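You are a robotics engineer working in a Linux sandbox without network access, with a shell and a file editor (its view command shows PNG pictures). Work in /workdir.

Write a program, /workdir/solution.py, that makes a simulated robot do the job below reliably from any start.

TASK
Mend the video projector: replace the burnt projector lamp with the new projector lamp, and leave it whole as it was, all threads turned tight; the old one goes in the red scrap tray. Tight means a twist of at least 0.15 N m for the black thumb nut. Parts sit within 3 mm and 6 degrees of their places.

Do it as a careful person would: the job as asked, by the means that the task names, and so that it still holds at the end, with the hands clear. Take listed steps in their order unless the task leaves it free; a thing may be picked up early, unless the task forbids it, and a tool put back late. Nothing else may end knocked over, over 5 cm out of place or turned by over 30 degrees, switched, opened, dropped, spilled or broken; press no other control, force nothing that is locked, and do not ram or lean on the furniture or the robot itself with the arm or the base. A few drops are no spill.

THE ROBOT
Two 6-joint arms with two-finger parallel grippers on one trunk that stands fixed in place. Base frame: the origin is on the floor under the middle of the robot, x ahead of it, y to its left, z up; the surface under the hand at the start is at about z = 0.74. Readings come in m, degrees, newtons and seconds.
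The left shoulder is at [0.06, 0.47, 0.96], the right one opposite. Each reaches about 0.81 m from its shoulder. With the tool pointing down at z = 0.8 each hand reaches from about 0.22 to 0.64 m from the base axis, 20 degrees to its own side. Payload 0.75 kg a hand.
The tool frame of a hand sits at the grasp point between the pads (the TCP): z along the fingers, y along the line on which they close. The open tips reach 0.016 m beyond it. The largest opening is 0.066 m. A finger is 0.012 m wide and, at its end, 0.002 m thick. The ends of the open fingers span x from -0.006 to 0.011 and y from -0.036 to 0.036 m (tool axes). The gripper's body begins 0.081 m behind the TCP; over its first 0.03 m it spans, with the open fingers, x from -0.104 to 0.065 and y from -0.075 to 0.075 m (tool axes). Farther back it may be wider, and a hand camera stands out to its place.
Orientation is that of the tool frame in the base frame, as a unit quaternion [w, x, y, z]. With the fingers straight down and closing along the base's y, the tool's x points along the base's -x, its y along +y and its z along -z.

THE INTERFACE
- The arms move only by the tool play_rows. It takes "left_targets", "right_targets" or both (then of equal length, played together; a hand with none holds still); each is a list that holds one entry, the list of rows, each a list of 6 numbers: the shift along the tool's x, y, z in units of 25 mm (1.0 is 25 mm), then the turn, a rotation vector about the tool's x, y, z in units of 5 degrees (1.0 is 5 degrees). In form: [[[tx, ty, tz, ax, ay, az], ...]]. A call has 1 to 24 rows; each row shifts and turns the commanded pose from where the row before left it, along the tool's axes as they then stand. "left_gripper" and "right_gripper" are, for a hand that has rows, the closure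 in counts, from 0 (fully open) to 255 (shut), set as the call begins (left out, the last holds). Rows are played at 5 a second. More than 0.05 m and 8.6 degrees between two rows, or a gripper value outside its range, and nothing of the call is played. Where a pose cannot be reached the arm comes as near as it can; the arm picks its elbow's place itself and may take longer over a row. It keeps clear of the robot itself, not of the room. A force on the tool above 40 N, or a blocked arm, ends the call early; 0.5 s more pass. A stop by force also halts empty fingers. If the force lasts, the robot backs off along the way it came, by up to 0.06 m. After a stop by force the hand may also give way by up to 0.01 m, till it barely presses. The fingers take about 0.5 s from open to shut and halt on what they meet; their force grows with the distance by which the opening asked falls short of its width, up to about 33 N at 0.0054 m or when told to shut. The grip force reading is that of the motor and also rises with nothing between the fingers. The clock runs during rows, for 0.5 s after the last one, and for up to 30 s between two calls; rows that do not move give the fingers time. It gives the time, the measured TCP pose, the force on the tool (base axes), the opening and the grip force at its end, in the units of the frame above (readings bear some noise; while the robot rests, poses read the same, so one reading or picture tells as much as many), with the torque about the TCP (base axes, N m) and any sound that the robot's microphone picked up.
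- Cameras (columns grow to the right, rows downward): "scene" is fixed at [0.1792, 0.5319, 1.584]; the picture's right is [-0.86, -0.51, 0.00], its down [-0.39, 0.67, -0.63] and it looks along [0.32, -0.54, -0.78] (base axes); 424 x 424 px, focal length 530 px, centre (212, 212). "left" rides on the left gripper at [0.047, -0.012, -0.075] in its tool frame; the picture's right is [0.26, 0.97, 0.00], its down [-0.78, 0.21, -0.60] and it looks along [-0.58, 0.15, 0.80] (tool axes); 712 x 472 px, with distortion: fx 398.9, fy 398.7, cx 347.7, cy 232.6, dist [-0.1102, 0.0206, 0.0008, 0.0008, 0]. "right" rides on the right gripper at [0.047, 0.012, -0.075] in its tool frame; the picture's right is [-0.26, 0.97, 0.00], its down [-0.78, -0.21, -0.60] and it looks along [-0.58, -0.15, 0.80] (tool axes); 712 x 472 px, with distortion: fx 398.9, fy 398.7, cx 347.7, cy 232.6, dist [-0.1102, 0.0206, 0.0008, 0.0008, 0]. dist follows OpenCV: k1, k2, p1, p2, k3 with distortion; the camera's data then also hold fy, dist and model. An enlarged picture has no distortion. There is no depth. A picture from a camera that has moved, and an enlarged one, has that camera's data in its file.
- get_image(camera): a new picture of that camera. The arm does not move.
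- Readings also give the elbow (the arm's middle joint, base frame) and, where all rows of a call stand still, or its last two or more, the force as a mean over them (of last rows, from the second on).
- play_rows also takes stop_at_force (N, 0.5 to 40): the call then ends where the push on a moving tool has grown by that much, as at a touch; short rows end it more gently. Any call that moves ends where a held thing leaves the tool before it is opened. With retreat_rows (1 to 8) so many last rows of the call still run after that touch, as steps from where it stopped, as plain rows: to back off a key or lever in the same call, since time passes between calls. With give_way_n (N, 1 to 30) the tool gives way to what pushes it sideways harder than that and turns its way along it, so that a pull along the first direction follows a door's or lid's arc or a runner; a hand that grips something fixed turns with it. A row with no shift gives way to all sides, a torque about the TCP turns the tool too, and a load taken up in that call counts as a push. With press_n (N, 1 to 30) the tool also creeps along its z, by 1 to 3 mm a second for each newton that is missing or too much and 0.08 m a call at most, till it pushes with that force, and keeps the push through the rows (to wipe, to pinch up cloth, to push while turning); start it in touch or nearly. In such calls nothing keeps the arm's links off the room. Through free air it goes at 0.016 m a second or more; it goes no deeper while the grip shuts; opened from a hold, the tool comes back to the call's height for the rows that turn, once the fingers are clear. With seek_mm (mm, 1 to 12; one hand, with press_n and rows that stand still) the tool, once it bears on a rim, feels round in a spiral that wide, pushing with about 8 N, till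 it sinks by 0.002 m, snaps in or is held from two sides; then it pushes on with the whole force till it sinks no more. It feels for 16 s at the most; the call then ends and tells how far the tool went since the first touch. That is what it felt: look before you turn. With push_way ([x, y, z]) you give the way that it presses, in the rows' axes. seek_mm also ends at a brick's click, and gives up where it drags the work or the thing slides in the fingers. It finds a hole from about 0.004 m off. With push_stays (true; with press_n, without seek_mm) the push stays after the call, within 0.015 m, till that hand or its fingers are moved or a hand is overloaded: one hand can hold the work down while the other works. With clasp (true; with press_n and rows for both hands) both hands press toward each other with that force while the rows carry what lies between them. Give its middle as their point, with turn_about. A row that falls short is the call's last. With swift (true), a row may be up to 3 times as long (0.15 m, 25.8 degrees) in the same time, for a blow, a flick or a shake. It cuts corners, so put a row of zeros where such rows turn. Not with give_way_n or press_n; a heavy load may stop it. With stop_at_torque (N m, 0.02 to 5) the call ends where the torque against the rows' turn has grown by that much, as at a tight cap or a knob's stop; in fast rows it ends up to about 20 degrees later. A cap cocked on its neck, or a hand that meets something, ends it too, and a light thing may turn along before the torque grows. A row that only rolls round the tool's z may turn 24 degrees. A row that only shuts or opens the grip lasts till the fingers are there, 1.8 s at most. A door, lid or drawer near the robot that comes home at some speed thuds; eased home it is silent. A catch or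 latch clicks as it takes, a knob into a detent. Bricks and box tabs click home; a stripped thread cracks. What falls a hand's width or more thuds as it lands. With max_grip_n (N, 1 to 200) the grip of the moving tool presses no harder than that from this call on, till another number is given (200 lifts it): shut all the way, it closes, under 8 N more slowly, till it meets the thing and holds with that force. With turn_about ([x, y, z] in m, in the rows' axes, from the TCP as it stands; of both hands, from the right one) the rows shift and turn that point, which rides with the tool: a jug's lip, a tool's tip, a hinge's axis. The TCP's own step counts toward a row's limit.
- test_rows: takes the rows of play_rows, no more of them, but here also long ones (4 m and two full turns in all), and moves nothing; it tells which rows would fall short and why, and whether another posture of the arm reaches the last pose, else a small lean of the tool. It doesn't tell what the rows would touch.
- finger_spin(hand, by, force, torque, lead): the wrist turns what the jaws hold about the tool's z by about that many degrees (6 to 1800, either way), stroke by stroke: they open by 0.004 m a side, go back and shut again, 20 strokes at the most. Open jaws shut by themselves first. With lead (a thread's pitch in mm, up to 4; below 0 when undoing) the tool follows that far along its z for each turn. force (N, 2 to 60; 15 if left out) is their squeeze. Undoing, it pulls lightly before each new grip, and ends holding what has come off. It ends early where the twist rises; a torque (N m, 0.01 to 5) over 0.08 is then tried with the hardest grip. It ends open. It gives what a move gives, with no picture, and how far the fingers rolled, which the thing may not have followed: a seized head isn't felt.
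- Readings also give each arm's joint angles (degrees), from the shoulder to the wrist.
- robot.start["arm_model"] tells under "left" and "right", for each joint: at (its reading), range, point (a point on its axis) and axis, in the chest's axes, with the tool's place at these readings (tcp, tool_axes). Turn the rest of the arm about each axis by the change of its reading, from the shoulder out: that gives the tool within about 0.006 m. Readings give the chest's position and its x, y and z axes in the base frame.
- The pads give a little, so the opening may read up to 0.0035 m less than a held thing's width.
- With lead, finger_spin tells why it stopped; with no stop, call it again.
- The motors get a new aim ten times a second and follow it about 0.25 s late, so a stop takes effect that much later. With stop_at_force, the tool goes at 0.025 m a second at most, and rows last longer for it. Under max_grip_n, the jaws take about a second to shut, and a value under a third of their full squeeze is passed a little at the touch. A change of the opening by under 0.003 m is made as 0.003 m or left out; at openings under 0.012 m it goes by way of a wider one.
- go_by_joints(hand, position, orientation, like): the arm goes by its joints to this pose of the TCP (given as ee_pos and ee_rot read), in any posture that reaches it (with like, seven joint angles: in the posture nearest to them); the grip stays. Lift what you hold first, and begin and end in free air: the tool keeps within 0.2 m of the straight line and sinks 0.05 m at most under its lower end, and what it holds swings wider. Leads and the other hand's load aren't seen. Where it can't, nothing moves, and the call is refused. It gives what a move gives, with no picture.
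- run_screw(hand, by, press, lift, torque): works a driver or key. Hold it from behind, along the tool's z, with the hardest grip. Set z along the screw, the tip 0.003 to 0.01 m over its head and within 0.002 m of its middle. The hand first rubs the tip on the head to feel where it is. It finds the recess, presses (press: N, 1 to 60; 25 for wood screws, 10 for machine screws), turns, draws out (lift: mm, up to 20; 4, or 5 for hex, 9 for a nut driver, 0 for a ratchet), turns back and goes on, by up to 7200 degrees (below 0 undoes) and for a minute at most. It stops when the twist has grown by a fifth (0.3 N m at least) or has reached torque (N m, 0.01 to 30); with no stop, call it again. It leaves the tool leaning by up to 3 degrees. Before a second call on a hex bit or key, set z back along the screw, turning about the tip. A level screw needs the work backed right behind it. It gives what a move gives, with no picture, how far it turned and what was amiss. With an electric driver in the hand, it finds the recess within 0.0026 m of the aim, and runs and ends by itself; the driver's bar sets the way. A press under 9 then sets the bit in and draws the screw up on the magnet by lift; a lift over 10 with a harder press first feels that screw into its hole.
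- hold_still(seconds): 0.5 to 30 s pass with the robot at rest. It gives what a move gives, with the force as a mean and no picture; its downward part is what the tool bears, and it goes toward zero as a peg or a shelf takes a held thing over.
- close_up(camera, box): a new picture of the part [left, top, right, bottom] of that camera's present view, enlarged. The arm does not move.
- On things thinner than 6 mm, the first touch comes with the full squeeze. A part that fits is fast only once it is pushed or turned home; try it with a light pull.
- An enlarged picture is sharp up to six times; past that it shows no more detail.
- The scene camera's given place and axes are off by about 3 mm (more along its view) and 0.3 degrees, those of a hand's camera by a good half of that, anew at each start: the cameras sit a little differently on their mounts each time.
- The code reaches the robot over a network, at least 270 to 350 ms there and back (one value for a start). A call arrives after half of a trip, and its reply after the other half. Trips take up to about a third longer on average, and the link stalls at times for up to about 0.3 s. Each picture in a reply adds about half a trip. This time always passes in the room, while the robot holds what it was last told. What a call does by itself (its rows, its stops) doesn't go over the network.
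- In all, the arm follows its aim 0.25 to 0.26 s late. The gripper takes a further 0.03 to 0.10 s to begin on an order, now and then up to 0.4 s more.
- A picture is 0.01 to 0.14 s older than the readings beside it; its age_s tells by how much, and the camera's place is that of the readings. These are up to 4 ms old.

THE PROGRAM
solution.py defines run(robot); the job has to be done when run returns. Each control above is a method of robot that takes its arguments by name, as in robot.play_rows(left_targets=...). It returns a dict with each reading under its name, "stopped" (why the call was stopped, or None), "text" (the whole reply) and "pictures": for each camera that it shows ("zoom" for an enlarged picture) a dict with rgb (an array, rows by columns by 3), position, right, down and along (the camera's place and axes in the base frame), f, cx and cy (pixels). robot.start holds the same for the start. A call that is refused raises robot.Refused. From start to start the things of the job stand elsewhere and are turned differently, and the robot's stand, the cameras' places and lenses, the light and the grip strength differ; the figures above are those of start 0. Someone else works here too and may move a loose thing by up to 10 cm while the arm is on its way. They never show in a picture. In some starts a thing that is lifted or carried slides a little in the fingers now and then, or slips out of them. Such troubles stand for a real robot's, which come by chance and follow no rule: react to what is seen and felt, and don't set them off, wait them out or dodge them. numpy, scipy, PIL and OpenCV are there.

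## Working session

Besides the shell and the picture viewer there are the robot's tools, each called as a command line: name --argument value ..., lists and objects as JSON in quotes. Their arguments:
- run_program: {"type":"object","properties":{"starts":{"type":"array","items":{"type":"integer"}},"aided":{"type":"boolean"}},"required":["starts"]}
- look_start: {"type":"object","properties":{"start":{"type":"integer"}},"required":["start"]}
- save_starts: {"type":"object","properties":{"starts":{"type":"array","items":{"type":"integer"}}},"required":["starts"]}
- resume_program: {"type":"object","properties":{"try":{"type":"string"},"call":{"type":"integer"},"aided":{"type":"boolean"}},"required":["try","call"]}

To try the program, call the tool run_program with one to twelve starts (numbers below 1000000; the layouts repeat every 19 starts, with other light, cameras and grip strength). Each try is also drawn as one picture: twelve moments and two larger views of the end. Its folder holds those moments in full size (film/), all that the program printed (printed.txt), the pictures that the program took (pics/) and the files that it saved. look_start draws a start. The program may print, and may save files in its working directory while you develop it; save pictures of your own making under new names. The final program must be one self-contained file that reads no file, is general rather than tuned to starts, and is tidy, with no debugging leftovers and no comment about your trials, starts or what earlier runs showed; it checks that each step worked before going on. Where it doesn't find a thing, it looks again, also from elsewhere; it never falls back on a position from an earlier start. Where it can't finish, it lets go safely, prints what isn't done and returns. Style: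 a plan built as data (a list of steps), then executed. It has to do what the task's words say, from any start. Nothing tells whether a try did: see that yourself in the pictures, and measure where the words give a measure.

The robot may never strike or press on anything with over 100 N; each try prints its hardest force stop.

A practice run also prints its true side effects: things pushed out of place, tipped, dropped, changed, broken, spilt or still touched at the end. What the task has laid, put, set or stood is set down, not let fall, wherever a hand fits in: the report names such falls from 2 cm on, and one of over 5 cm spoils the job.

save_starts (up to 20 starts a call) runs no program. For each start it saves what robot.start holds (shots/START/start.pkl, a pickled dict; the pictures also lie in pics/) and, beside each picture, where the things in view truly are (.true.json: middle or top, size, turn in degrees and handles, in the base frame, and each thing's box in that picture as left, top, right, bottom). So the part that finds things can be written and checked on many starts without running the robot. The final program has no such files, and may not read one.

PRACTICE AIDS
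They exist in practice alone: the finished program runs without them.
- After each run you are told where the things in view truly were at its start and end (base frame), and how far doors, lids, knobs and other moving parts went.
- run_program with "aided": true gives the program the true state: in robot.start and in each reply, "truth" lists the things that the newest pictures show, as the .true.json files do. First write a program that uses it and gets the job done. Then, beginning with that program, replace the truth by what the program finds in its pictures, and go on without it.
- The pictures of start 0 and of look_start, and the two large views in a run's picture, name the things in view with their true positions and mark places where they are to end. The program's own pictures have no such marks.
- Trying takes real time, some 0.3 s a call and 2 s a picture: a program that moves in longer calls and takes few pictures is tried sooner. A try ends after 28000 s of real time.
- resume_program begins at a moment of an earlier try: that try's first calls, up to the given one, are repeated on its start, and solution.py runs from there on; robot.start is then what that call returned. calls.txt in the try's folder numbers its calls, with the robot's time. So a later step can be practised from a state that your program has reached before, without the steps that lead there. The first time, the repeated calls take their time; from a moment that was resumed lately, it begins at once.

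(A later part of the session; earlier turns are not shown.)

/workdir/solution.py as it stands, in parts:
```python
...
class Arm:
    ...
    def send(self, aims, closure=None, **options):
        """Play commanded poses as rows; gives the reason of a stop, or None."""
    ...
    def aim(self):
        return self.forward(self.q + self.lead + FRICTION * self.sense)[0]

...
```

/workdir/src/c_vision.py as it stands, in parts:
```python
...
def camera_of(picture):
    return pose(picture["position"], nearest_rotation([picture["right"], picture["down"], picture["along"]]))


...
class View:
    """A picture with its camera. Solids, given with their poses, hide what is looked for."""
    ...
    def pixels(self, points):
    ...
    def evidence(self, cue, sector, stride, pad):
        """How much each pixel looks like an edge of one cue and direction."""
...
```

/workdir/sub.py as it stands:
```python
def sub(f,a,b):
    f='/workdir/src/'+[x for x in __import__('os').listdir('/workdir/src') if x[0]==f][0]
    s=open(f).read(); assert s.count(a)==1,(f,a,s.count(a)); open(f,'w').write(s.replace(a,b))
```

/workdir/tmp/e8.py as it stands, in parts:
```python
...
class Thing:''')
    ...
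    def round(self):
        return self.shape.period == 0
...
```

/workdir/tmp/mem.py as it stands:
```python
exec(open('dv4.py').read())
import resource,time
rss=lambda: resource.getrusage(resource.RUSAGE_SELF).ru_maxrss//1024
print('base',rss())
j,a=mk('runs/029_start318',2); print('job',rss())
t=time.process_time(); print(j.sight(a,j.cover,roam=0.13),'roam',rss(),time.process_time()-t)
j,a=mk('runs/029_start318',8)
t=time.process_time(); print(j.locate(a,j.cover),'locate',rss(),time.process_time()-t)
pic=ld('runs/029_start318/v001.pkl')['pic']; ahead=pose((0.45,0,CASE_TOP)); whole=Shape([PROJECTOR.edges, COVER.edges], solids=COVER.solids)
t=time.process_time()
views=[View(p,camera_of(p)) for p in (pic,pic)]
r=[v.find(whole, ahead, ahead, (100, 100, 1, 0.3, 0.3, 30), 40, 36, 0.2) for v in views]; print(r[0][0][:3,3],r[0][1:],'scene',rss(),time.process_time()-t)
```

```bash
cd /workdir && cat src/a_math.py src/b_shapes.py; cat build.py; cat dv4.py
```

```text
"""Replace the lamp of a video projector.

Things are found by matching their edges in the pictures. Each sighting also corrects the reading of the hand that
took the picture. PLAN, at the end, lists the steps; each checks its result and is tried again after a mishap.
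"""
from itertools import product

import cv2
import numpy as np
from scipy.spatial import ConvexHull
from scipy.spatial.transform import Rotation

MM = 0.001
DOWN = np.diag([-1.0, 1.0, -1.0, 1.0])


class Trouble(Exception):
    """A step did not work out."""


# ---------------------------------------------------------------- poses

def pose(position=(0, 0, 0), rotation=np.eye(3)):
    T = np.eye(4)
    T[:3, :3], T[:3, 3] = rotation, position
    return T


def twist(vector):
    """Pose from a shift and a rotation vector."""
    vector = np.asarray(vector, float)
    return pose(vector[:3], cv2.Rodrigues(vector[3:])[0])


def untwist(T):
    return np.r_[T[:3, 3], Rotation.from_matrix(T[:3, :3]).as_rotvec()]


def turn(axis, degrees):
    return twist(np.r_[0, 0, 0, np.eye(3)["xyz".index(axis)] * np.radians(degrees)])


def up(height):
    return pose((0, 0, height))


def inverse(T):
    return pose(-T[:3, :3].T @ T[:3, 3], T[:3, :3].T)


def apply(T, points):
    return np.asarray(points) @ T[:3, :3].T + T[:3, 3]


def unit(v):
    return v / (np.linalg.norm(v, axis=-1, keepdims=True) + 1e-12)


def yaw_of(T):
    """Heading in degrees, taken from the y axis."""
    return np.degrees(np.arctan2(-T[0, 1], T[1, 1]))


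def tilt_of(T):
    return np.degrees(np.arccos(np.clip(abs(T[2, 2]), 0, 1)))


def nearest_rotation(columns):
    u, _, vt = np.linalg.svd(np.array(columns, float).T)
    return u @ vt


def gap(A, B):
    """Shift and rotation vector, in base axes, that lead from pose A to pose B."""
    return np.r_[B[:3, 3] - A[:3, 3], Rotation.from_matrix(B[:3, :3] @ A[:3, :3].T).as_rotvec()]


def nudged(T, vector):
    """T shifted and turned about its own origin, in base axes."""
    return pose(T[:3, 3] + vector[:3], twist(vector)[:3, :3] @ T[:3, :3])



# ---------------------------------------------------------------- shapes (in mm, origin under the middle)

DARK, LIGHT, RED, YELLOW, EITHER = range(5)
CUES = np.float32([[-1, -1, -1], [1, 1, 1], [2, -1, -1], [1, 1, -2], [1, 1, 1]]) / 3
Z = np.array([0.0, 0.0, 1.0])


def oblong(x0, x1, y0, y1):
    return [(x0, y0), (x1, y0), (x1, y1), (x0, y1)]


def circle(radius, x=0, y=0, sides=16):
    return [(x + radius * np.cos(a), y + radius * np.sin(a)) for a in np.arange(sides) * 2 * np.pi / sides]


def edge(a, b, inward, cue, face=Z, other=-Z, spacing=3, least=1, radius=0):
    """Samples of an edge, or of the axis of a rounded one; it shows where just one of its faces is turned to the camera."""
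    count = max(least, round(np.linalg.norm(b - a) / spacing))
    return [np.r_[(a + (b - a) * (i + 0.5) / count) * MM, unit(b - a), inward, face, other, cue, radius * MM]
            for i in range(count)]


def walls(corners, z):
    """Ends and outward normal of each side of a counterclockwise polygon."""
    points = np.array([(x, y, z) for x, y in corners], float)
    return [(a, b, unit(np.cross(b - a, Z))) for a, b in zip(points, np.roll(points, -1, 0))]


def patch(corners, z, cue, spacing=3, least=1):
    """Outline of a level patch that stands out from its surroundings by the cue."""
    return [sample for a, b, out in walls(corners, z) for sample in edge(a, b, -out, cue, Z, -Z, spacing, least)]


def prism(corners, bottom, top, cue, radius=0, spacing=3):
    """Silhouette of an upright prism; that of an oblong may have its edges rounded by a radius."""
    corners = corners - radius * np.sign(corners - np.mean(corners, 0))
    sides, rise, samples = walls(corners, bottom + radius), Z * (top - bottom - 2 * radius), []
    for (a, b, out), (_, _, before) in zip(sides, sides[-1:] + sides):
        for start, end, other in ((a, b, -Z), (a + rise, b + rise, Z), (a, a + rise, before)):
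            samples += edge(start, end, -out - other, cue, out, other, spacing, 1, radius)
    return samples


def hull(points):
    return ConvexHull(np.array(points) * MM).equations


def block(corners, bottom, top):
    """A solid that hides edges, slightly shrunk so that it spares its own."""
    return hull([(x, y, z) for x, y in corners for z in (bottom, top)]) + [0, 0, 0, 0.3 * MM]


def fingers(opening):
    """The fingers and their bases as solids."""
    finger = [(8, 0, 17), (8, 3.5, 17), (-3, 0, 20), (-3, 3.5, 20), (15, 0, -20), (16, 19, -20),
              (22, 0, -45), (22, 32, -45), (-23, 0, -42), (-23, 32, -42)]
    base = [(x, y, z) for x, z in circle(20, 3, -45, 12) + [(-30, -75), (25, -75)] for y in (8, 55)]
    return [hull([(x, side * (y + opening / MM / 2 - 1), z) for x, y, z in part])
            for part in (finger, base) for side in (-1, 1)]


def underside(opening):
    """Points of the hand that touch first on its way down: fingers, their bases, the camera with its view, and body."""
    half = opening / MM / 2
    layers = [(17, -6, 11, half + 4), (0, -12, 14, half + 12), (-25, -23, 24, half + 42),
              (-45, 24, 44, 10), (-62, 30, 80, 35), (-81, -104, 65, 75)]
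    return np.array([(x, y, z) for z, x0, x1, y1 in layers for x in np.linspace(x0, x1, int((x1 - x0) / 10) + 2)
                     for y in np.linspace(-y1, y1, int(y1 / 5) + 2)]) * MM


class Shape:
    """Edges to look for (outlines, and marks that look the same against any background), solids that hide edges,
    the turn in degrees after which it looks the same, and points of it that are red."""

    def __init__(self, outlines, marks=(), solids=(), period=360, red=()):
        self.edges, self.solids, self.period = np.vstack([*outlines, *marks]), solids, period
        self.middle, self.red = self.edges[:, :3].mean(0), np.reshape(red, (-1, 3)) * MM
        self.marks = Shape(marks, (), solids, period) if marks else self


def jaws(opening, camera_side):
    """The fingers' silhouettes as their camera sees them; it sits nearer to one of them."""
    near = [(14.83, 16.59, -16.54), (8.21, 0.48, 18.22), (-1.35, -0.07, 16.13), (-25.85, 6.72, -49.88)]
    far = [(16.09, 18.66, -22.28), (8.49, 0.03, 16.99), (-1.5, -0.29, 16.28), (-22.22, 5.65, -40.28)]
    outlines = []
    for side, corners in ((camera_side, near), (-camera_side, far)):
        corners = (np.array(corners) + (0, opening / MM / 2, 0)) * (1, side, 1)
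        outlines += [edge(a, b, unit(corners.mean(0) - (a + b) / 2), DARK, spacing=2) for a, b in zip(corners, corners[1:])]
    return Shape(outlines)


STUD, STUD_TOP = 56, 33
STUDS = [circle(3, 0, y) for y in (-STUD, STUD)]
BUTTONS = [circle(6.2, 48.2 + x, 140.2 + y) for x, y in ((0, 0), (18, 0), (-18, 0), (0, 19), (0, -19))]
SLOTS = [oblong(-30, 30, y - 1.5, y + 1.5) for y in (-36, -29, -22, -15, 15, 22, 29, 36)]
LID, STRIP, STRIP_GRIP = oblong(-47.8, 47.8, -71.9, 71.9), oblong(-7.9, 7.9, -63.8, 63.8), oblong(-6.75, 6.75, -19.7, 19.7)
ARROW_HEAD = [(24.9, 7.4), (30.1, 7.4), (22.1, 21.2), (14.1, 7.4), (19.2, 7.4)]
LAMP_BODY = oblong(-35.1, 35.1, -29.1, 29.1)
LAMP_SOLIDS = [block(oblong(-34, 34, -28, 28), 1, 51), block(oblong(-28.5, -17, -15.5, 15.5), 52, 67)]

PROJECTOR = Shape(
    [prism(oblong(-95.2, 95.2, -85.4, 195.3), -74, 0, LIGHT, 3.7, 6), *(prism(stud, 0, 31.7, EITHER) for stud in STUDS)],
    [patch(oblong(-39.8, 39.6, -33.55, 33.55), -0.9, DARK, 2), patch([(-31, 36.9), (-13, 36.9), (-22, 51.3)], 0, RED, 2),
     patch(oblong(-86.8, -56.9, -64.9, 64.9), 0, YELLOW), *(patch(button, 0, DARK) for button in BUTTONS)],
    [block(oblong(-92, 92, -82, 192), -70, -5)])
COVER = Shape(
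    [patch(LID, 20.8, EITHER)],
    [*(patch(slot, 21, DARK, 6, 3) for slot in SLOTS), *(patch(circle(3.95, 0, y), 20.7, EITHER) for y in (-STUD, STUD))],
    [block(LID, 0, 20.8), block(oblong(-28, 28, -6, 6), 21, 36)], 180)
BAR = Shape(
    [prism(STRIP, 0, 8.6, YELLOW), patch(STRIP_GRIP, 17, EITHER), *(patch(circle(3.7, 0, y), 8.6, EITHER) for y in (-STUD, STUD))],
    [], [block(STRIP, 0, 8.6), block(STRIP_GRIP, 8.6, 17)], 180)
NUT = Shape([prism(circle(12.75, sides=72), 5.7, 13.6, DARK)], [], [block(circle(12), 6, 13)], 0)
NEW_LAMP = Shape(
    [prism(LAMP_BODY, 0, 52.2, DARK, 1.5)],
    [patch(oblong(12, 32.2, -23.1, 23.1), 52.5, LIGHT, 2), patch([(19.2, -4.6), (24.9, -4.6)] + ARROW_HEAD, 52.5, RED, 2)],
    LAMP_SOLIDS)
OLD_LAMP = Shape(
    [prism(LAMP_BODY, 0, 52.2, EITHER, 1.5)],
    [patch(circle(9, 22.5, -12.9), 52.5, DARK), patch([(19.2, 2.1), (24.9, 2.1)] + ARROW_HEAD, 52.5, RED, 2)],
    LAMP_SOLIDS)
TRAY = Shape([patch(oblong(-61.2, 61.2, -61.2, 61.2), 28, RED, 4)], [], [], 90, [(x, y, 25) for x, y in circle(55, sides=32)])
import sys,base64,pickle,os
# build.py [last] [run_dir first]   |  build.py final
parts=''.join(open(f'src/{f}.py').read() for f in ('a_math','b_shapes','c_vision','d_arm','e_things','f_job'))
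a=sys.argv[1:]
if a and a[0]=='final': open('solution.py','w').write(parts+open('src/g_run.py').read()); sys.exit()
last=int(a[0]) if a else 99; blob=None; first=0
if len(a)>1:
    first=int(a[2]); raw=open(f'{a[1]}/ck{first}.pkl','rb').read(); blob=base64.b64encode(raw).decode(); t=pickle.loads(raw)['t']
    print('call',[l.split()[0] for l in open(a[1]+'/calls.txt') if l[0].isdigit() and abs(float(l.split()[1])-t)<0.051])
extra=open('src/y_try.py').read() if os.path.exists('src/y_try.py') else ''
open('solution.py','w').write(parts+open('src/z_dev.py').read()+extra+f'\nBLOB={blob!r}\nFIRST,LAST={first},{last}\n')
import sys,pickle,json,glob,os
exec(''.join(open(f'/workdir/src/{f}.py').read() for f in ('a_math','b_shapes','c_vision','d_arm','e_things','f_job')))
np.set_printoptions(precision=2, suppress=True, linewidth=200, floatmode="fixed")
def ld(f):
    d=pickle.load(open(f,'rb')); d['pic']['rgb']=cv2.imdecode(d['pic']['rgb'],1); return d
def reading(st,side): return pose(st[side+'_ee_pos'], Rotation.from_quat(np.roll(st[side+'_ee_rot'],-1)).as_matrix())
def toolview(pic,st,side): return View(pic,inverse(reading(st,side))@camera_of(pic))
def gam(im,g=0.5): return (255*(im/255.)**g).astype(np.uint8)

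def mk(run,v):
    d=ld(f'{run}/v{v:03d}.pkl')
    class R: pass
    r=R(); r.start=pickle.load(open(f'/workdir/shots/0/start.pkl','rb')); j=Job(r); j.state.update(d['state']); j.picture=d['pic']; sn=d['snap']; j.board=sn['board']
    for a in j.arms: a.__dict__.update(sn['arms'][a.side]); a.load=j.things.get(a.load)
    if '019_' in run:
        for a in j.arms: a.believe(nudged(a.reading(),a.error))
    names={**j.things,**{a.side:a for a in j.arms},None:None}
    for n,(b,T,w) in sn['things'].items(): j.things[n].base,j.things[n].local,j.things[n].width=names[b],T,w
    return j,names.get(d['camera'])
_mk=mk
def mk(run,v):
    j,a=_mk(run,v)
    if j.board is not None and j.tray.local is None: j.tray.local=j.board@at_mm(40,-190)
    return j,a
_mk2=mk
def mk(run,v):
    j,a=_mk2(run,v)
    for n in ld(f'{run}/v{v:03d}.pkl')['snap'].get('astray',[]): j.things[n].astray=True
    return j,a
```

```bash
cd /workdir && cp -r src /tmp/src_b29 && cat sub.py && cat > tmp/e27.py <<'EOF'
from sub import sub
sub('c', '''# ---------------------------------------------------------------- pictures

''', '''# ---------------------------------------------------------------- pictures

BORDER = 64


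''')
sub('c', '''    def evidence(self, cue, sector, stride, pad):
        """How much each pixel looks like an edge of one cue and direction."""''', '''    def evidence(self, cue, sector, stride):
        """How much each pixel looks like an edge of one cue and direction, from 0 to 255, within a blank border."""''')
sub('c', '''        if (cue, sector, pad) not in self.maps:''', '''        if (cue, sector) not in self.maps:''')
sub('c', '''            match = (match ** 6 * strength ** 2 / (strength ** 2 + 0.025 ** 2)).astype(np.float32)
            self.maps[cue, sector, pad] = np.pad(cv2.GaussianBlur(match, (0, 0), 0.8), pad)
        return self.maps[cue, sector, pad]''', '''            match = cv2.GaussianBlur(match ** 6 * strength ** 2 / (strength ** 2 + 0.025 ** 2), (0, 0), 0.8)
            self.maps[cue, sector] = np.pad(np.round(255 * match).astype(np.uint8), BORDER)
        return self.maps[cue, sector]''')
sub('c', '''        total = np.zeros((2 * r + 1, 2 * r + 1), np.float32)
        for (u, v), cue, sector in zip(np.round(pixels[pick] / stride).astype(int) + r + 2, cues[pick], sectors[pick]):
            total += self.evidence(cue, sector, stride, 2 * r + 2)[v:v + 2 * r + 1, u:u + 2 * r + 1]''', '''        total = np.zeros((2 * r + 1, 2 * r + 1), np.uint16)
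        for (u, v), cue, sector in zip(np.round(pixels[pick] / stride).astype(int) + BORDER, cues[pick], sectors[pick]):
            total += self.evidence(cue, sector, stride)[v - r:v + r + 1, u - r:u + r + 1]''')
sub('f', '''        views = [View(picture, camera_of(picture)) for picture in (self.robot.start["pictures"]["scene"], self.picture)]''', '''        views = (View(picture, camera_of(picture)) for picture in (self.robot.start["pictures"]["scene"], self.picture))''')
EOF
PYTHONPATH=. python3 tmp/e27.py && sed -i 's/^views=\[View(p,camera_of(p)) for p in (pic,pic)\]/views=(View(p,camera_of(p)) for p in (pic,pic))/' tmp/mem.py && python3 tmp/mem.py; grep -n "find(" src/*.py | grep -v def
```

```text
def sub(f,a,b):
    f='/workdir/src/'+[x for x in __import__('os').listdir('/workdir/src') if x[0]==f][0]
    s=open(f).read(); assert s.count(a)==1,(f,a,s.count(a)); open(f,'w').write(s.replace(a,b))
base 84
job 100
True roam 106 0.853350508
True locate 108 0.18405951100000006
[ 0.45 -0.04  0.83] (np.float64(0.8888888888888888), np.int64(704)) scene 134 1.505711319
src/d_arm.py:42:        seen, share, _ = view.find(shape, np.eye(4), self.mount, (3, 3, 5, 0.2, 0.2, 0.2), 36, 0)
src/f_job.py:45:        near = view.find(thing.shape, expected, pivot, (aside, aside, height, tilt, tilt, 1 + 20 * way), 16, 0)
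src/f_job.py:46:        far = view.find(thing.shape, expected, pivot, (50, 50, 5, tilt, tilt, 30), 80, 180 if roam else 9, roam,
src/f_job.py:69:        fits = [view.find(thing.shape, last, None, spread, 24, 0),
src/f_job.py:70:                view.find(thing.shape.marks, self.projector.at() @ thing.perch, None, (5, 5, 3, 2, 2, 5), 24, 0)]
src/f_job.py:73:            fits.append(view.find(thing.shape, T, None, spread, 80, 180, roam or 0.01, lambda T: self.hang(thing, T) < 10))
src/f_job.py:86:        slid = view.find(shape, T, pivot, (4, 0.3, 4, 0.7, 0.3 if thing.round else 3, 1), 44, 0)
src/f_job.py:96:        seen, share, count = self.view(arm, thing).find(thing.shape.marks, T, T, spread, 24, 0)
src/f_job.py:431:        T, share, _ = max((view.find(whole, ahead, ahead, (100, 100, 1, 0.3, 0.3, 30), 40, 36, 0.2) for view in views), key=merit)
```

```bash
cd /workdir && sed -n 283,332p <(cat src/e_things.py src/f_job.py); ls runs/029_start318 | head -30; cat src/z_dev.py
```

```text
            grip = up(abs(lean) * 0.08 * MM) @ thing.grip @ turn("z", flip) @ up(10 * MM) @ turn("y", lean) @ up(-10 * MM)
            if distance < 0.72 and thing.span(grip) < WIDEST - 20 * MM:
                lack = max(self.cramped(arm, thing, grip, place) for place in places)
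                roll = max(abs(arm.roll_for(self.facing(arm, thing, place) @ grip)) for place in places)
                if lack <= squeeze and roll < WRIST_LIMIT:
                    risk = 1.5 * max(lack + SPARE, 0) + 4 * max(lack, 0) + 18 * (flip % 180 > 0)
                    options.append((abs(lean) + roll / 25 + 20 * distance + risk, arm, grip))
        for _, arm, grip in sorted(options, key=lambda option: option[0]):
            if all(self.reaches(arm, thing, grip, place) for place in places):
                return arm, grip
        return None

    def any_grip(self, thing):
        return self.choose_grip(thing, [thing.at()], squeeze=15)

    def free_spot(self, arm, usable=lambda T: True):
        """The usable place on the board for a hand's load that is clear of all things and nearest to its liking."""
        thing = arm.load
        x0, x1, y0, y1, _ = thing.boxes[0]
        spots = [(x, y) for x in range(-180, -59, 15) for y in range(-180, 301, 15)
                 if x + x0 > -215 and y + y0 > -260 and y + y1 < 360]

        def dislike(spot):
            across = spot[1] + y1 - 70 if arm.side == "right" else -40 - spot[1] - y0
            return np.abs(np.subtract(spot, thing.spots[arm.side])) @ (3, 1) + 4 * max(across, 0)

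        for spot in sorted(spots, key=dislike):
            T = self.board @ at_mm(*spot)
            if (self.crowding(thing, thing.sole(T)) < -14 and self.cramped(arm, thing, inverse(thing.local), T) <= 0
                    and all(np.linalg.norm(gap(T, other)[:2]) > 0.05 for other in self.blocked)
                    and self.carries_to(arm, T) and usable(T)):
                return T
        raise Trouble(f"there is no room to lay the {thing.name} down")

    # ------------------------------------------------------------ moving

    def travel(self, arm, T):
        """Go to T over the top of all things, with the other arm out of the way."""
        for other in self.arms:
            if other is not arm and np.linalg.norm(other.goal()[:3, 3] - other.home[:3, 3]) > 0.04:
                self.go_over(other, other.home)
        self.go_over(arm, T)

    def go_over(self, arm, T):
        if np.linalg.norm(gap(arm.goal(), T)[[0, 1, 5]] * LEVER[[0, 1, 5]] ** 2) > 0.025:
            clear = max([CLEAR_HEIGHT] + [thing.top() + 20 * MM for thing in self.things.values() if thing.astray])
            safe = clear + (arm.at()[2, 3] - arm.load.at()[2, 3] if arm.load else FINGERTIP)
            arm.lift_to(safe - 3 * MM)
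            if T[2, 3] < safe:
                arm.move(up(safe - T[2, 3]) @ T)
calls.txt
ck0.pkl
ck1.pkl
ck10.pkl
ck11.pkl
ck12.pkl
ck13.pkl
ck14.pkl
ck15.pkl
ck2.pkl
ck3.pkl
ck4.pkl
ck5.pkl
ck6.pkl
ck7.pkl
ck8.pkl
ck9.pkl
ck99.pkl
film
film.png
log.txt
pics
printed.txt
solution.py
trace.pkl
trace.txt
v001.pkl
v002.jpg
v002.pkl
v003.jpg


# ================================================================ development harness
import pickle, base64, traceback, time
np.set_printoptions(precision=1, suppress=True, linewidth=200, floatmode="fixed")
JOB = [None]
def log(*a):
    with open("log.txt", "a") as f: print(f"{JOB[0].state['time_s']:6.1f}", *a, file=f)
def d6(x): return f"{x[:3]*1e3}{np.degrees(x[3:])}"
def wrap(cls, name, before=None, after=None):
    f = getattr(cls, name)
    def g(s, *a, **k):
        b = before(s, *a, **k) if before else None
        r = f(s, *a, **k)
        if after: after(s, b, r, *a, **k)
        return r
    setattr(cls, name, g)
FITS = []; N = [0, 0]
wrap(View, "find", after=lambda s, b, r, shape, *a, **k: FITS.append((s, shape, r)))
def mark(tag):
    v, shape, r = max(FITS, key=lambda f: merit(f[2])); im = JOB[0].canvas
    for u in v.edges(shape, r[0])[1]: cv2.circle(im, (int(u[0]*16), int(u[1]*16)), 14, (0, 255, 0), -1, cv2.LINE_AA, 4)
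    cv2.imwrite(f"v{N[0]:03d}.jpg", im, [cv2.IMWRITE_JPEG_QUALITY, 88])
    t = " ".join(f"{f[2][1]:.2f}/{f[2][2]}" for f in FITS); FITS.clear(); return f"v{N[0]:03d} {tag} {t}"
def shot(s, b, r, camera):
    pic = dict(s.picture); pic["rgb"] = cv2.imencode(".png", pic["rgb"])[1]
    pickle.dump(dict(pic=pic, camera=camera, snap=snap(s), state={k: v for k, v in s.state.items() if k not in ("pictures", "arm_model")}), open(f"v{N[0]:03d}.pkl", "wb"))
wrap(Job, "shoot", after=shot)
def fresh(s, b, r, name, **k):
    if name == "get_image": N[0] += 1; s.canvas = r["pictures"][k["camera"]]["rgb"][:, :, ::-1].copy(); FITS.clear()
wrap(Job, "call", after=fresh)
wrap(Job, "sight", lambda s, arm, t, *a, **k: (arm.error.copy(), t.at()), lambda s, b, r, arm, t, *a, **k: log(mark(f"sight {arm.side[0]} {t.name}"), "OK" if r else "FAIL", "err", d6(arm.error), "moved", gap(b[1], t.at())[:2]*1e3, f"{np.degrees(gap(b[1], t.at())[5]):.1f}"))
wrap(Job, "sight_load", lambda s, arm, **k: arm.load.local, lambda s, b, r, arm, **k: log(mark(f"load {arm.load.name}"), "change", d6(gap(b, arm.load.local))))
wrap(Job, "offset", after=lambda s, b, r, arm, t: log(mark(f"stands {t.name}"), None if r is None else d6(r)))
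def called(s, b, r, name, **k):
    N[1] += 1
    extra = [l for l in r["text"].split("\n") if "sound" in l.lower() or "short" in l.lower() or "heard" in l.lower()]
    if r.get("stopped") or extra or name == "finger_spin": log("  !!", name, r.get("stopped"), extra, r["text"][:300] if name == "finger_spin" else "")
wrap(Job, "call", after=called)
def traced(s, b, r, aims, closure=None, **k):
    import sys
    f, names = sys._getframe(2), []
    while f and len(names) < 3:
        if f.f_code.co_name not in ("g", "follow"): names.append(f.f_code.co_name)
        f = f.f_back
    with open("trace.txt", "a") as o: print(f"{s.bot.state['time_s']:6.1f} {s.side[0]} {'<'.join(names)[:24]:24s} n{len(aims):2d} z{s.at()[2,3]*1e3:6.1f} off", d6(gap(s.goal(), s.at())), "aim-q", " ".join(f"{v:5.2f}" for v in np.degrees(s.q + s.lead + FRICTION * s.sense - s.joints())), "F", np.round(s.get("force")).astype(int), f"w{s.get('grip_width')*1e3:.1f} M{s.twist():.2f}", file=o)
    with open("trace.pkl", "ab") as o: pickle.dump(dict(t=s.bot.state["time_s"], side=s.side, who=names, n=len(aims), q=s.q, aim=s.q + s.lead + FRICTION * s.sense, at=s.joints(), F=s.get("force"), M=s.get("moment"), stop=r), o)
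wrap(Arm, "send", after=traced)
wrap(Arm, "calibrate", lambda s, p: s.mount, lambda s, b, r, p: print("mount", s.side, s.calibrated, d6(gap(b, s.mount))) if not s.calibrated else None)
def pt(s, T, point=np.zeros(3)):
    e = gap(T, s.at()); e[:3] = apply(s.at(), point) - apply(T, point); return d6(e)
wrap(Arm, "settle", lambda s, *a, **k: N[1], lambda s, b, r, T, within, point=np.zeros(3): (N[1] > b) and log("  settle", r, N[1]-b, pt(s, T, point)))
wrap(Arm, "sink", lambda s, *a, **k: N[1], lambda s, b, r, T, point=np.zeros(3), *a, **k: log("  sink", N[1]-b, pt(s, T, point), "F", s.get("force")))
wrap(Arm, "feel_in", lambda s: (s.at(), s.bot.state["time_s"]), lambda s, b, r: log("  SEEK", f"{s.bot.state['time_s']-b[1]:.0f}s", d6(gap(b[0], s.at())), "F", s.get("force")))
wrap(Job, "allow_for_play", lambda s, arm: arm.at(), lambda s, b, r, arm: log("  play", r, d6(gap(b, arm.at())), "cover", untwist(s.cover.local)[[0, 1, 5]] * [1e3, 1e3, 57.3]))
wrap(Job, "stroke", lambda s, arm, *a, **k: arm.at(), lambda s, b, r, arm, nut, *a, **k: log("  stroke", f"{r*1e3:.2f} rise {(nut.local[2,3]-nut.seat[2,3])*1e3:.1f}", gap(b, arm.at())[:3]*1e3, "w", arm.get("grip_width"), f"M {arm.twist():.2f}"))
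wrap(Job, "choose_grip", after=lambda s, b, r, t, *a, **k: log("  grip", t.name, r and (r[0].side, round(tilt_of(r[1])), round(yaw_of(r[1])))))
wrap(Job, "free_spot", after=lambda s, b, r, t, *a: log("  spot", t.load.name, (inverse(s.board) @ r)[:2, 3]*1e3))
def snap(job):
    ref = lambda o: None if o is None else getattr(o, "side", None) or o.name
    return dict(t=job.state["time_s"], n=N[0], board=job.board,
        arms={a.side: {k: (ref(v) if k == "load" else v) for k, v in a.__dict__.items() if k != "bot"} for a in job.arms},
        things={n: (ref(t.base), t.local, t.width) for n, t in job.things.items()}, astray=[n for n, t in job.things.items() if t.astray])
def restore(robot, d):
    job = Job.__new__(Job); job.robot = robot; job.state = dict(robot.start); job.things = make_things(); job.arms = []
    job.projector, job.cover, job.tray = (job.things[n] for n in ("projector", "cover", "tray")); job.board = d["board"]; job.blocked = []; N[0] = d["n"]
    for side, v in d["arms"].items():
        a = Arm.__new__(Arm); a.__dict__.update(v); a.bot = job; a.load = job.things.get(v["load"]); job.arms.append(a)
    names = {**job.things, **{a.side: a for a in job.arms}, None: None}
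    for n, (b, T, w) in d["things"].items(): job.things[n].base, job.things[n].local, job.things[n].width = names[b], T, w
    return job
class Cap(Exception): pass
def capped(s, b, r, name, **k):
    if s.state["time_s"] > CAP[0]: raise Cap()
wrap(Job, "call", after=capped); CAP = [0]
_print = print
def print(*a, **k):
    _print(*a, **k)
    if not k and JOB[0]: log("PRINT", *a)
def run(robot):
    CAP[0] = 2700 if not BLOB else robot.start["time_s"] + SPAN
    job = JOB[0] = restore(robot, pickle.loads(base64.b64decode(BLOB))) if BLOB else Job(robot)
    try:
        for i, (action, *names) in list(enumerate(PLAN))[FIRST:LAST]:
            log("=====", i, action, names); pickle.dump(snap(job), open(f"ck{i}.pkl", "wb"))
            if not job.attempt(getattr(job, action), *(job.things[n] for n in names)):
                job.give_up(); print("Not done", i, action, names); return
    except Cap:
        return print("CAP")
    pickle.dump(snap(job), open(f"ck{LAST}.pkl", "wb")); log("DONE")
SPAN = 900
```

```bash
cd /workdir && awk '$1>570 && $1<625' runs/029_start318/trace.txt; awk '$1>560 && $1<640' runs/029_start318/log.txt; grep -n -i "force" runs/029_start318/calls.txt | head -5
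```

```text
 571.0 r fingers<pick<lay_aside   n 6 z 870.4 off [-0.3 -0.5 -0.2][-0.2 -0.0 -0.1] aim-q -0.11 -0.18  0.58  0.06 -0.19  0.32 F [1 1 4] w11.0 M0.02
 573.0 r move<lift_to<pick        n 5 z 896.9 off [ 0.1  0.2 -4.5][-0.7  0.3  0.4] aim-q -0.16 -2.29  0.96  0.18 -0.75  0.19 F [ 4  6 -2] w11.0 M-0.03
 576.0 r move<lift_to<go_over     n 5 z 928.6 off [-0.4 -0.6 -1.0][-0.1  0.1  0.3] aim-q -0.15 -2.11  0.42  0.15 -0.51 -0.01 F [-1  0 -4] w11.0 M-0.04
 578.7 r move<go_over<travel      n 8 z 931.1 off [-3.8 -1.4  4.5][ 0.8 -0.7  0.6] aim-q -0.41 -0.65  0.30 -0.04 -0.12 -0.03 F [ 3  4 -2] w11.0 M-0.00
 581.0 r move<go_over<travel      n 6 z 823.3 off [-2.4 -0.8  5.7][ 1.0 -0.7  0.4] aim-q -0.27  0.44  0.29  0.02  0.02  0.53 F [0 0 2] w11.0 M0.01
 583.4 r move<settle<set_down     n 2 z 817.9 off [-2.3 -0.8  5.3][ 1.0 -0.6  0.5] aim-q -0.21  0.35  0.35 -0.14  0.00  0.70 F [-1  0  0] w11.0 M0.04
 585.1 r steer<settle<set_down    n 3 z 814.1 off [0.4 0.2 0.4][ 0.1  0.1 -0.2] aim-q -0.12  0.33  0.52 -0.41 -0.15  0.78 F [0 0 1] w11.0 M0.01
 586.5 r steer<settle<set_down    n 2 z 813.8 off [-0.1 -1.0 -0.3][-0.0  0.1  0.1] aim-q -0.00  0.39 -0.34 -0.29  0.15  0.44 F [-3 -4  0] w11.0 M-0.02
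 588.8 r steer<sink<set_down      n 6 z 800.9 off [1.5 1.0 0.0][-0.0 -0.1 -0.3] aim-q  0.01  0.16  0.77 -0.43 -0.23  0.79 F [1 1 2] w11.0 M-0.01
 590.7 r steer<sink<set_down      n 4 z 795.6 off [-0.5 -0.5 -0.0][-0.0 -0.1  0.3] aim-q  0.01  0.28  0.52 -0.34 -0.05  0.40 F [0 0 1] w11.0 M0.01
 593.5 r steer<sink<set_down      n 3 z 794.4 off [0.4 0.7 1.6][ 0.2 -0.1  0.1] aim-q  0.01  0.51  0.54 -0.40 -0.03  1.12 F [ 0 -1  4] w11.0 M0.05
 595.2 r steer<sink<set_down      n 3 z 792.8 off [0.5 0.2 1.2][ 0.2 -0.2 -0.2] aim-q  0.02  0.71  0.47 -0.27  0.06  0.87 F [-1 -2  6] w11.0 M0.14
 596.8 r steer<sink<set_down      n 3 z 792.7 off [0.6 0.2 2.8][ 0.1 -0.2 -0.1] aim-q  0.03  1.09  0.54 -0.30 -0.22  0.84 F [-3 -4 12] w11.0 M0.13
 598.3 r fingers<let_go<set_down  n 4 z 791.7 off [ 0.0 -0.0 -0.0][-0.0  0.0  0.0] aim-q  0.22  0.16  0.12 -0.17  0.16  0.57 F [ 0 -1 -2] w29.8 M-0.05
 600.6 r move<lift_to<rise        n 6 z 835.7 off [-3.4 -0.5 -4.0][-0.7  0.4  0.7] aim-q -0.17 -0.85 -0.46  0.10  0.11 -0.17 F [-1  0 -4] w24.0 M0.00
 602.3 r fingers<rise<let_go      n 2 z 837.5 off [-2.4  0.2 -2.2][-0.5  0.1  0.8] aim-q -0.18 -0.61 -0.44  0.26  0.25 -0.16 F [-1  0 -3] w66.0 M0.02
 606.0 r move<lift_to<go_over     n 8 z 903.7 off [-2.2 -1.2 -2.3][-0.2  0.3  0.1] aim-q -0.25 -0.63 -0.89  0.17  0.33 -0.27 F [-1  0 -4] w66.0 M-0.02
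 608.7 r move<go_over<travel      n 8 z 897.3 off [-4.2  0.1 -5.7][-0.7  0.2  0.7] aim-q -0.22  0.64 -1.82  0.53  0.80 -0.14 F [ -7 -10  -2] w66.0 M-0.07
 610.2 r move<go_over<travel      n 2 z 895.7 off [-4.3  0.6 -5.8][-0.7  0.2  0.7] aim-q -0.26  0.50 -1.56  0.53  0.67 -0.16 F [ -8 -10   0] w66.0 M-0.03
 613.4 r move<pick<lay_aside      n 5 z 872.3 off [-3.4  2.5 -3.1][-0.3  0.4  0.4] aim-q -0.17 -0.04  0.72 -0.08 -0.33  0.32 F [2 2 2] w52.8 M0.09
 616.4 r steer<settle<straddle    n 3 z 870.1 off [-1.5 -0.0 -1.7][-0.4  0.2  0.2] aim-q -0.72 -1.33  0.75  0.01 -0.58 -0.24 F [4 4 0] w52.8 M-0.08
 618.5 r steer<sink<straddle      n 5 z 863.6 off [0.6 0.0 1.6][ 0.2 -0.2 -0.1] aim-q -0.69 -0.03  0.67  0.08 -0.45  0.28 F [0 0 2] w52.8 M0.02
 620.2 r steer<sink<straddle      n 3 z 858.6 off [ 0.2 -0.3 -0.6][0.0 0.0 0.0] aim-q -0.65 -0.00  0.50  0.05 -0.28  0.34 F [-1 -1  2] w52.8 M0.03
 621.6 r steer<sink<straddle      n 2 z 856.5 off [ 0.5 -0.1  0.5][ 0.1 -0.3 -0.1] aim-q -0.67  0.18  0.21  0.27  0.03  0.16 F [2 3 3] w52.8 M0.02
 624.1 r fingers<pick<lay_aside   n 6 z 856.8 off [ 0.0 -0.2  0.8][-0.1 -0.2 -0.1] aim-q -0.69  0.14  0.35  0.24 -0.24  0.17 F [-4 -4  2] w38.9 M0.01
 563.0   settle True 1 [-1.2 -0.5  0.4][-1.0 -0.0  0.1]
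 568.5   sink 3 [-0.1 -1.2 -0.4][-0.9 -0.4 -0.2] F [-4.3, -5.6, 0.8]
 573.0 v036 load cover 0.99/189 change [0.1 0.5 0.2][-0.9 -0.2 -0.1]
 573.0   spot cover [ -90.0 -180.0]
 581.0 v037 load cover 1.00/140 change [0.0 0.0 0.0][0.0 0.0 0.0]
 586.5   settle True 3 [-0.1 -0.9  1.2][ 0.2 -0.1  0.2]
 596.8   sink 5 [0.7 0.3 0.1][ 0.5 -0.2 -0.1] F [-2.6, -4.4, 12.3]
 598.3   !! play_rows stopped in row 2 (right hand): the force on the tool passed its limit at 40 N (the readings are from after the stop); the commanded pose is now the measured one [] 
 602.3 v038 sight r cover 1.00/293 1.00/293 OK err [-3.0 -1.7 -0.0][ 3.8 -0.3  0.6] moved [1.6 0.9] -0.5
 602.3 ===== 6 lay_aside ['bar']
 602.3   grip bar ('right', 6, 0)
 610.2 v039 sight r projector 0.87/174 0.89/178 OK err [-2.0 -1.6  1.4][ 4.6 -0.6  0.8] moved [-0.0  0.0] 0.0
 613.4 v040 sight r projector 0.87/146 0.87/145 OK err [-2.6 -1.6  0.9][ 4.7 -0.7  0.5] moved [-0.0  0.0] 0.0
 616.4   settle True 1 [-2.0  0.2 -2.3][-0.4  0.2  0.2]
 621.6   sink 3 [ 0.6 -0.2  0.1][-0.1 -0.6 -0.1] F [1.9, 3.0, 3.4]
 628.7 v041 load bar 0.98/114 change [1.0 0.1 1.7][-0.0  3.4  0.0]
 628.7   spot bar [-165.0  -30.0]
 636.1 v042 load bar 0.99/115 change [-0.1 -0.0  0.1][ 0.1 -3.3  0.0]
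```

```bash
cd /workdir && grep -l "passed its limit" runs/02[3-9]*/log.txt; grep -h "!! " runs/02[6-9]*/log.txt | sed 's/^ *[0-9.]* *//' | cut -c1-110 | sed 's/[0-9]\+/N/g' | sort | uniq -c | sort -rn | head; grep -n "fingers(" src/*.py | grep -v z_dev; awk '$1>545 && $1<565' runs/029_start318/log.txt
```

```text
runs/029_start318/log.txt
      7 !! play_rows stopped in row N (left hand): it sank and bears again, or is held from two sides; the commanded p
      3 !! play_rows stopped in row N (right hand): it sank and bears again, or is held from two sides; the commanded 
      1 !! play_rows stopped in row N (right hand): the held thing left the tool; the commanded pose is now the measu
      1 !! play_rows stopped in row N (right hand): the force on the tool passed its limit at N N (the readings are f
src/b_shapes.py:55:def fingers(opening):
src/d_arm.py:270:    def fingers(self, closure, rows=4, **options):
src/f_job.py:29:        view.solids = [(arm.at(), finger) for finger in fingers(arm.get("grip_width"))]
src/f_job.py:294:        arm.fingers(0, 2)
src/f_job.py:302:        arm.fingers(255, 6, max_grip_n=HARDEST)
src/f_job.py:322:        arm.fingers(thing.closure)
src/f_job.py:408:        arm.fingers(255, 3, max_grip_n=force)
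src/f_job.py:452:            arm.fingers(nut.closure, 2)
src/f_job.py:499:            arm.fingers(nut.closure, 2)
src/f_job.py:518:                arm.fingers(closure(passing(arm.get("grip_width"))))
 556.7 v034 sight r cover 0.97/291 0.97/291 OK err [-2.4 -1.7  0.6][ 4.5 -0.6  1.0] moved [0.0 0.0] 0.0
 556.7   play True [-0.1 -0.1 -0.1][-0.0  0.1 -0.1] cover [-0.1 -0.0 -0.0]
 559.9 v035 sight r cover 0.97/236 0.97/236 OK err [-3.0 -1.7  0.4][ 4.5 -0.6  0.6] moved [ 0.0 -0.0] -0.0
 559.9   play True [ 0.0 -0.0 -0.0][0.0 0.1 0.0] cover [-0.1 -0.0 -0.0]
 563.0   settle True 1 [-1.2 -0.5  0.4][-1.0 -0.0  0.1]
```

```bash
cd /workdir && cat > tmp/e28.py <<'EOF'
from sub import sub
sub('d', '''        return self.send([self.aim()] * rows, closure, **options)''', '''        """Open or shut the fingers, and once more if a stop has halted them."""
        if self.send([self.aim()] * rows, closure, **options):
            self.send([self.aim()] * rows, closure, **options)''')
EOF
PYTHONPATH=. python3 tmp/e28.py && python3 build.py final && python3 -m py_compile solution.py && wc solution.py && awk 'length>130' solution.py | wc -l && (python3 -m pyflakes solution.py 2>/dev/null; true) && grep -n -i "start\b\|trial\|run \|debug" solution.py | head -30; cat fake2.py | head -60
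```

```text
 1305  8196 63990 solution.py
1
122:        for start, end, other in ((a, b, -Z), (a + rise, b + rise, Z), (a, a + rise, before)):
123:            samples += edge(start, end, -out - other, cue, out, other, spacing, 1, radius)
374:                start = self.slide(shape, level, 12)[1] if roam else T
375:                fits.append(self.fit(shape, start, level if roam else expected, pivot, spread))
399:        start = bot.robot.start
400:        model = start["arm_model"][side]
401:        chest = pose(start["chest position"], nearest_rotation(start["chest axes"]))
412:        self.mount, self.calibrated = inverse(self.reading()) @ camera_of(start["pictures"][side]), False
413:        self.calibrate(start["pictures"][side])
537:        start = self.goal()
538:        shift = T[:3, 3] - start[:3, 3]
539:        short = (yaw_of(T) - yaw_of(start) + 180) % 360 - 180
541:            rest = gap(start, turn("z", -swing) @ T)[3:]
546:                R = (turn("z", swing * t) @ nudged(start, np.r_[0, 0, 0, rest * t]))[:3, :3]
547:                path.append(self.joints_for(pose(start[:3, 3] + shift * t, R), path[-1]))
641:        start, degrees = self.aim(), end - self.wrist()
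644:        self.send([start] + [start @ turn("z", angle) for angle in turns])
748:        self.robot, self.state = robot, dict(robot.start)
1154:        start = arm.wrist()
1156:        more = (start - arm.wrist()) / 360 * PITCH * (arm.get("grip_width") > nut.width - 4.5 * MM)
1171:        views = (View(picture, camera_of(picture)) for picture in (self.robot.start["pictures"]["scene"], self.picture))
# randomized dry run of the planning
import sys,json,pickle,os,time,copy
os.chdir('/workdir/tmp')
exec(''.join(open(f'/workdir/src/{f}.py').read() for f in ('a_math','b_shapes','c_vision','d_arm','e_things','f_job')))
class R: pass
rng=np.random.default_rng(int(sys.argv[1])); T0=time.time(); n=0; bad=0; leans=[]; MOVE=float(sys.argv[3])
jobs={}
while time.time()-T0<float(sys.argv[2]):
    s=int(rng.integers(19))
    if s not in jobs:
        r=R(); r.start=pickle.load(open(f'/workdir/shots/{s}/start.pkl','rb')); jobs[s]=Job(r)
    j=copy.copy(jobs[s]); j.things=make_things(); j.projector,j.cover,j.tray=(j.things[k] for k in('projector','cover','tray')); tr={}; j.blocked=[]
    for a in j.arms: a.load=None; a.error=rng.normal(size=6)*np.r_[.005,.008,.001,np.radians([2.5,1.5,2.5])]
    for cam in ('left','right','scene'): tr.update({t['name']:t for t in json.load(open(f'/workdir/shots/{s}/pics/000_{cam}.true.json'))['things'] if 'centre' in t})
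    N=lambda mm,deg=1: twist(rng.normal(size=6)*[mm*MM,mm*MM,0,0,0,np.radians(deg)])
    P=lambda n,z: pose((*tr[n]['centre'][:2],z))@turn('z',tr[n]['yaw']+90)
    j.projector.put(None,P('grey lamp cover',CASE_TOP)@N(3,0.5)); j.board=up(BOARD-CASE_TOP)@j.projector.at(); j.tray.put(None,j.board@at_mm(50,-190)@N(4,2)); j.things['new lamp'].put(None,P('new projector lamp',BOARD)@N(4))
    for k in ("old lamp", "bar", "cover", "right nut", "left nut"): j.things[k].base,j.things[k].local=j.projector,j.things[k].seat
    out=[]; moved=[]
    def pick(t,choose):
        if t.base is None and rng.random()<MOVE and not moved:
            for _ in range(100):
                a=rng.random()*6.3; d=rng.uniform(.03,.1); T=pose((d*np.cos(a),d*np.sin(a),0))@t.at()@turn('z',rng.normal()*10); S=apply(inverse(j.board),t.sole(T))/MM
                if j.crowding(t,t.sole(T))<-10 and S[:,0].min()>-215 and S[:,0].max()<200 and S[:,1].min()>-260 and S[:,1].max()<360: t.local=T; moved.append(1); out.append('MOVED(%d,%d)'%tuple((inverse(j.board)@T)[:2,3]*1e3)); break
        c=choose()
        if c is None: raise Trouble(t.name+' out of reach')
        a,g=c; t.width=t.span(g); t.base,t.local,a.load=a,twist(rng.normal(size=6)*[.002,0,.002,0,.03,0])@inverse(g),t; out.append(f"{t.name[0]+t.name.split()[-1][0]}:{a.side[0]}{tilt_of(g):.0f}/{t.span(g)*1e3:.0f}"+('' if abs(yaw_of(g)-yaw_of(t.grip))<1 or t.round else 'f')); leans.append(tilt_of(g))
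    def sd(a,T,rim=0): a.load.put(None,T@N(2)); a.load=None; out[-1]+='(%d,%d)'%tuple(np.round((inverse(j.board)@T)[:2,3]*1e3))
    def ins(a): a.load.base,a.load.local=j.projector,a.load.perch; a.load=None
    j.pick,j.set_down,j.insert,j.hover=pick,sd,ins,lambda *a: True; j.sight=j.hover; j.search=j.hover; j.offset=lambda *a: np.zeros(6)
    n+=1
    try:
        for act,*k in PLAN:
            if act in('lay_aside','scrap','fit'): getattr(j,act)(j.things[k[0]])
        if len(sys.argv)>4: print(s,' '.join(out))
    except Trouble as e: bad+=1; print(s,' '.join(out),repr(e),flush=True)
print(n,bad,np.percentile(leans,[50,90,99,100]))
```

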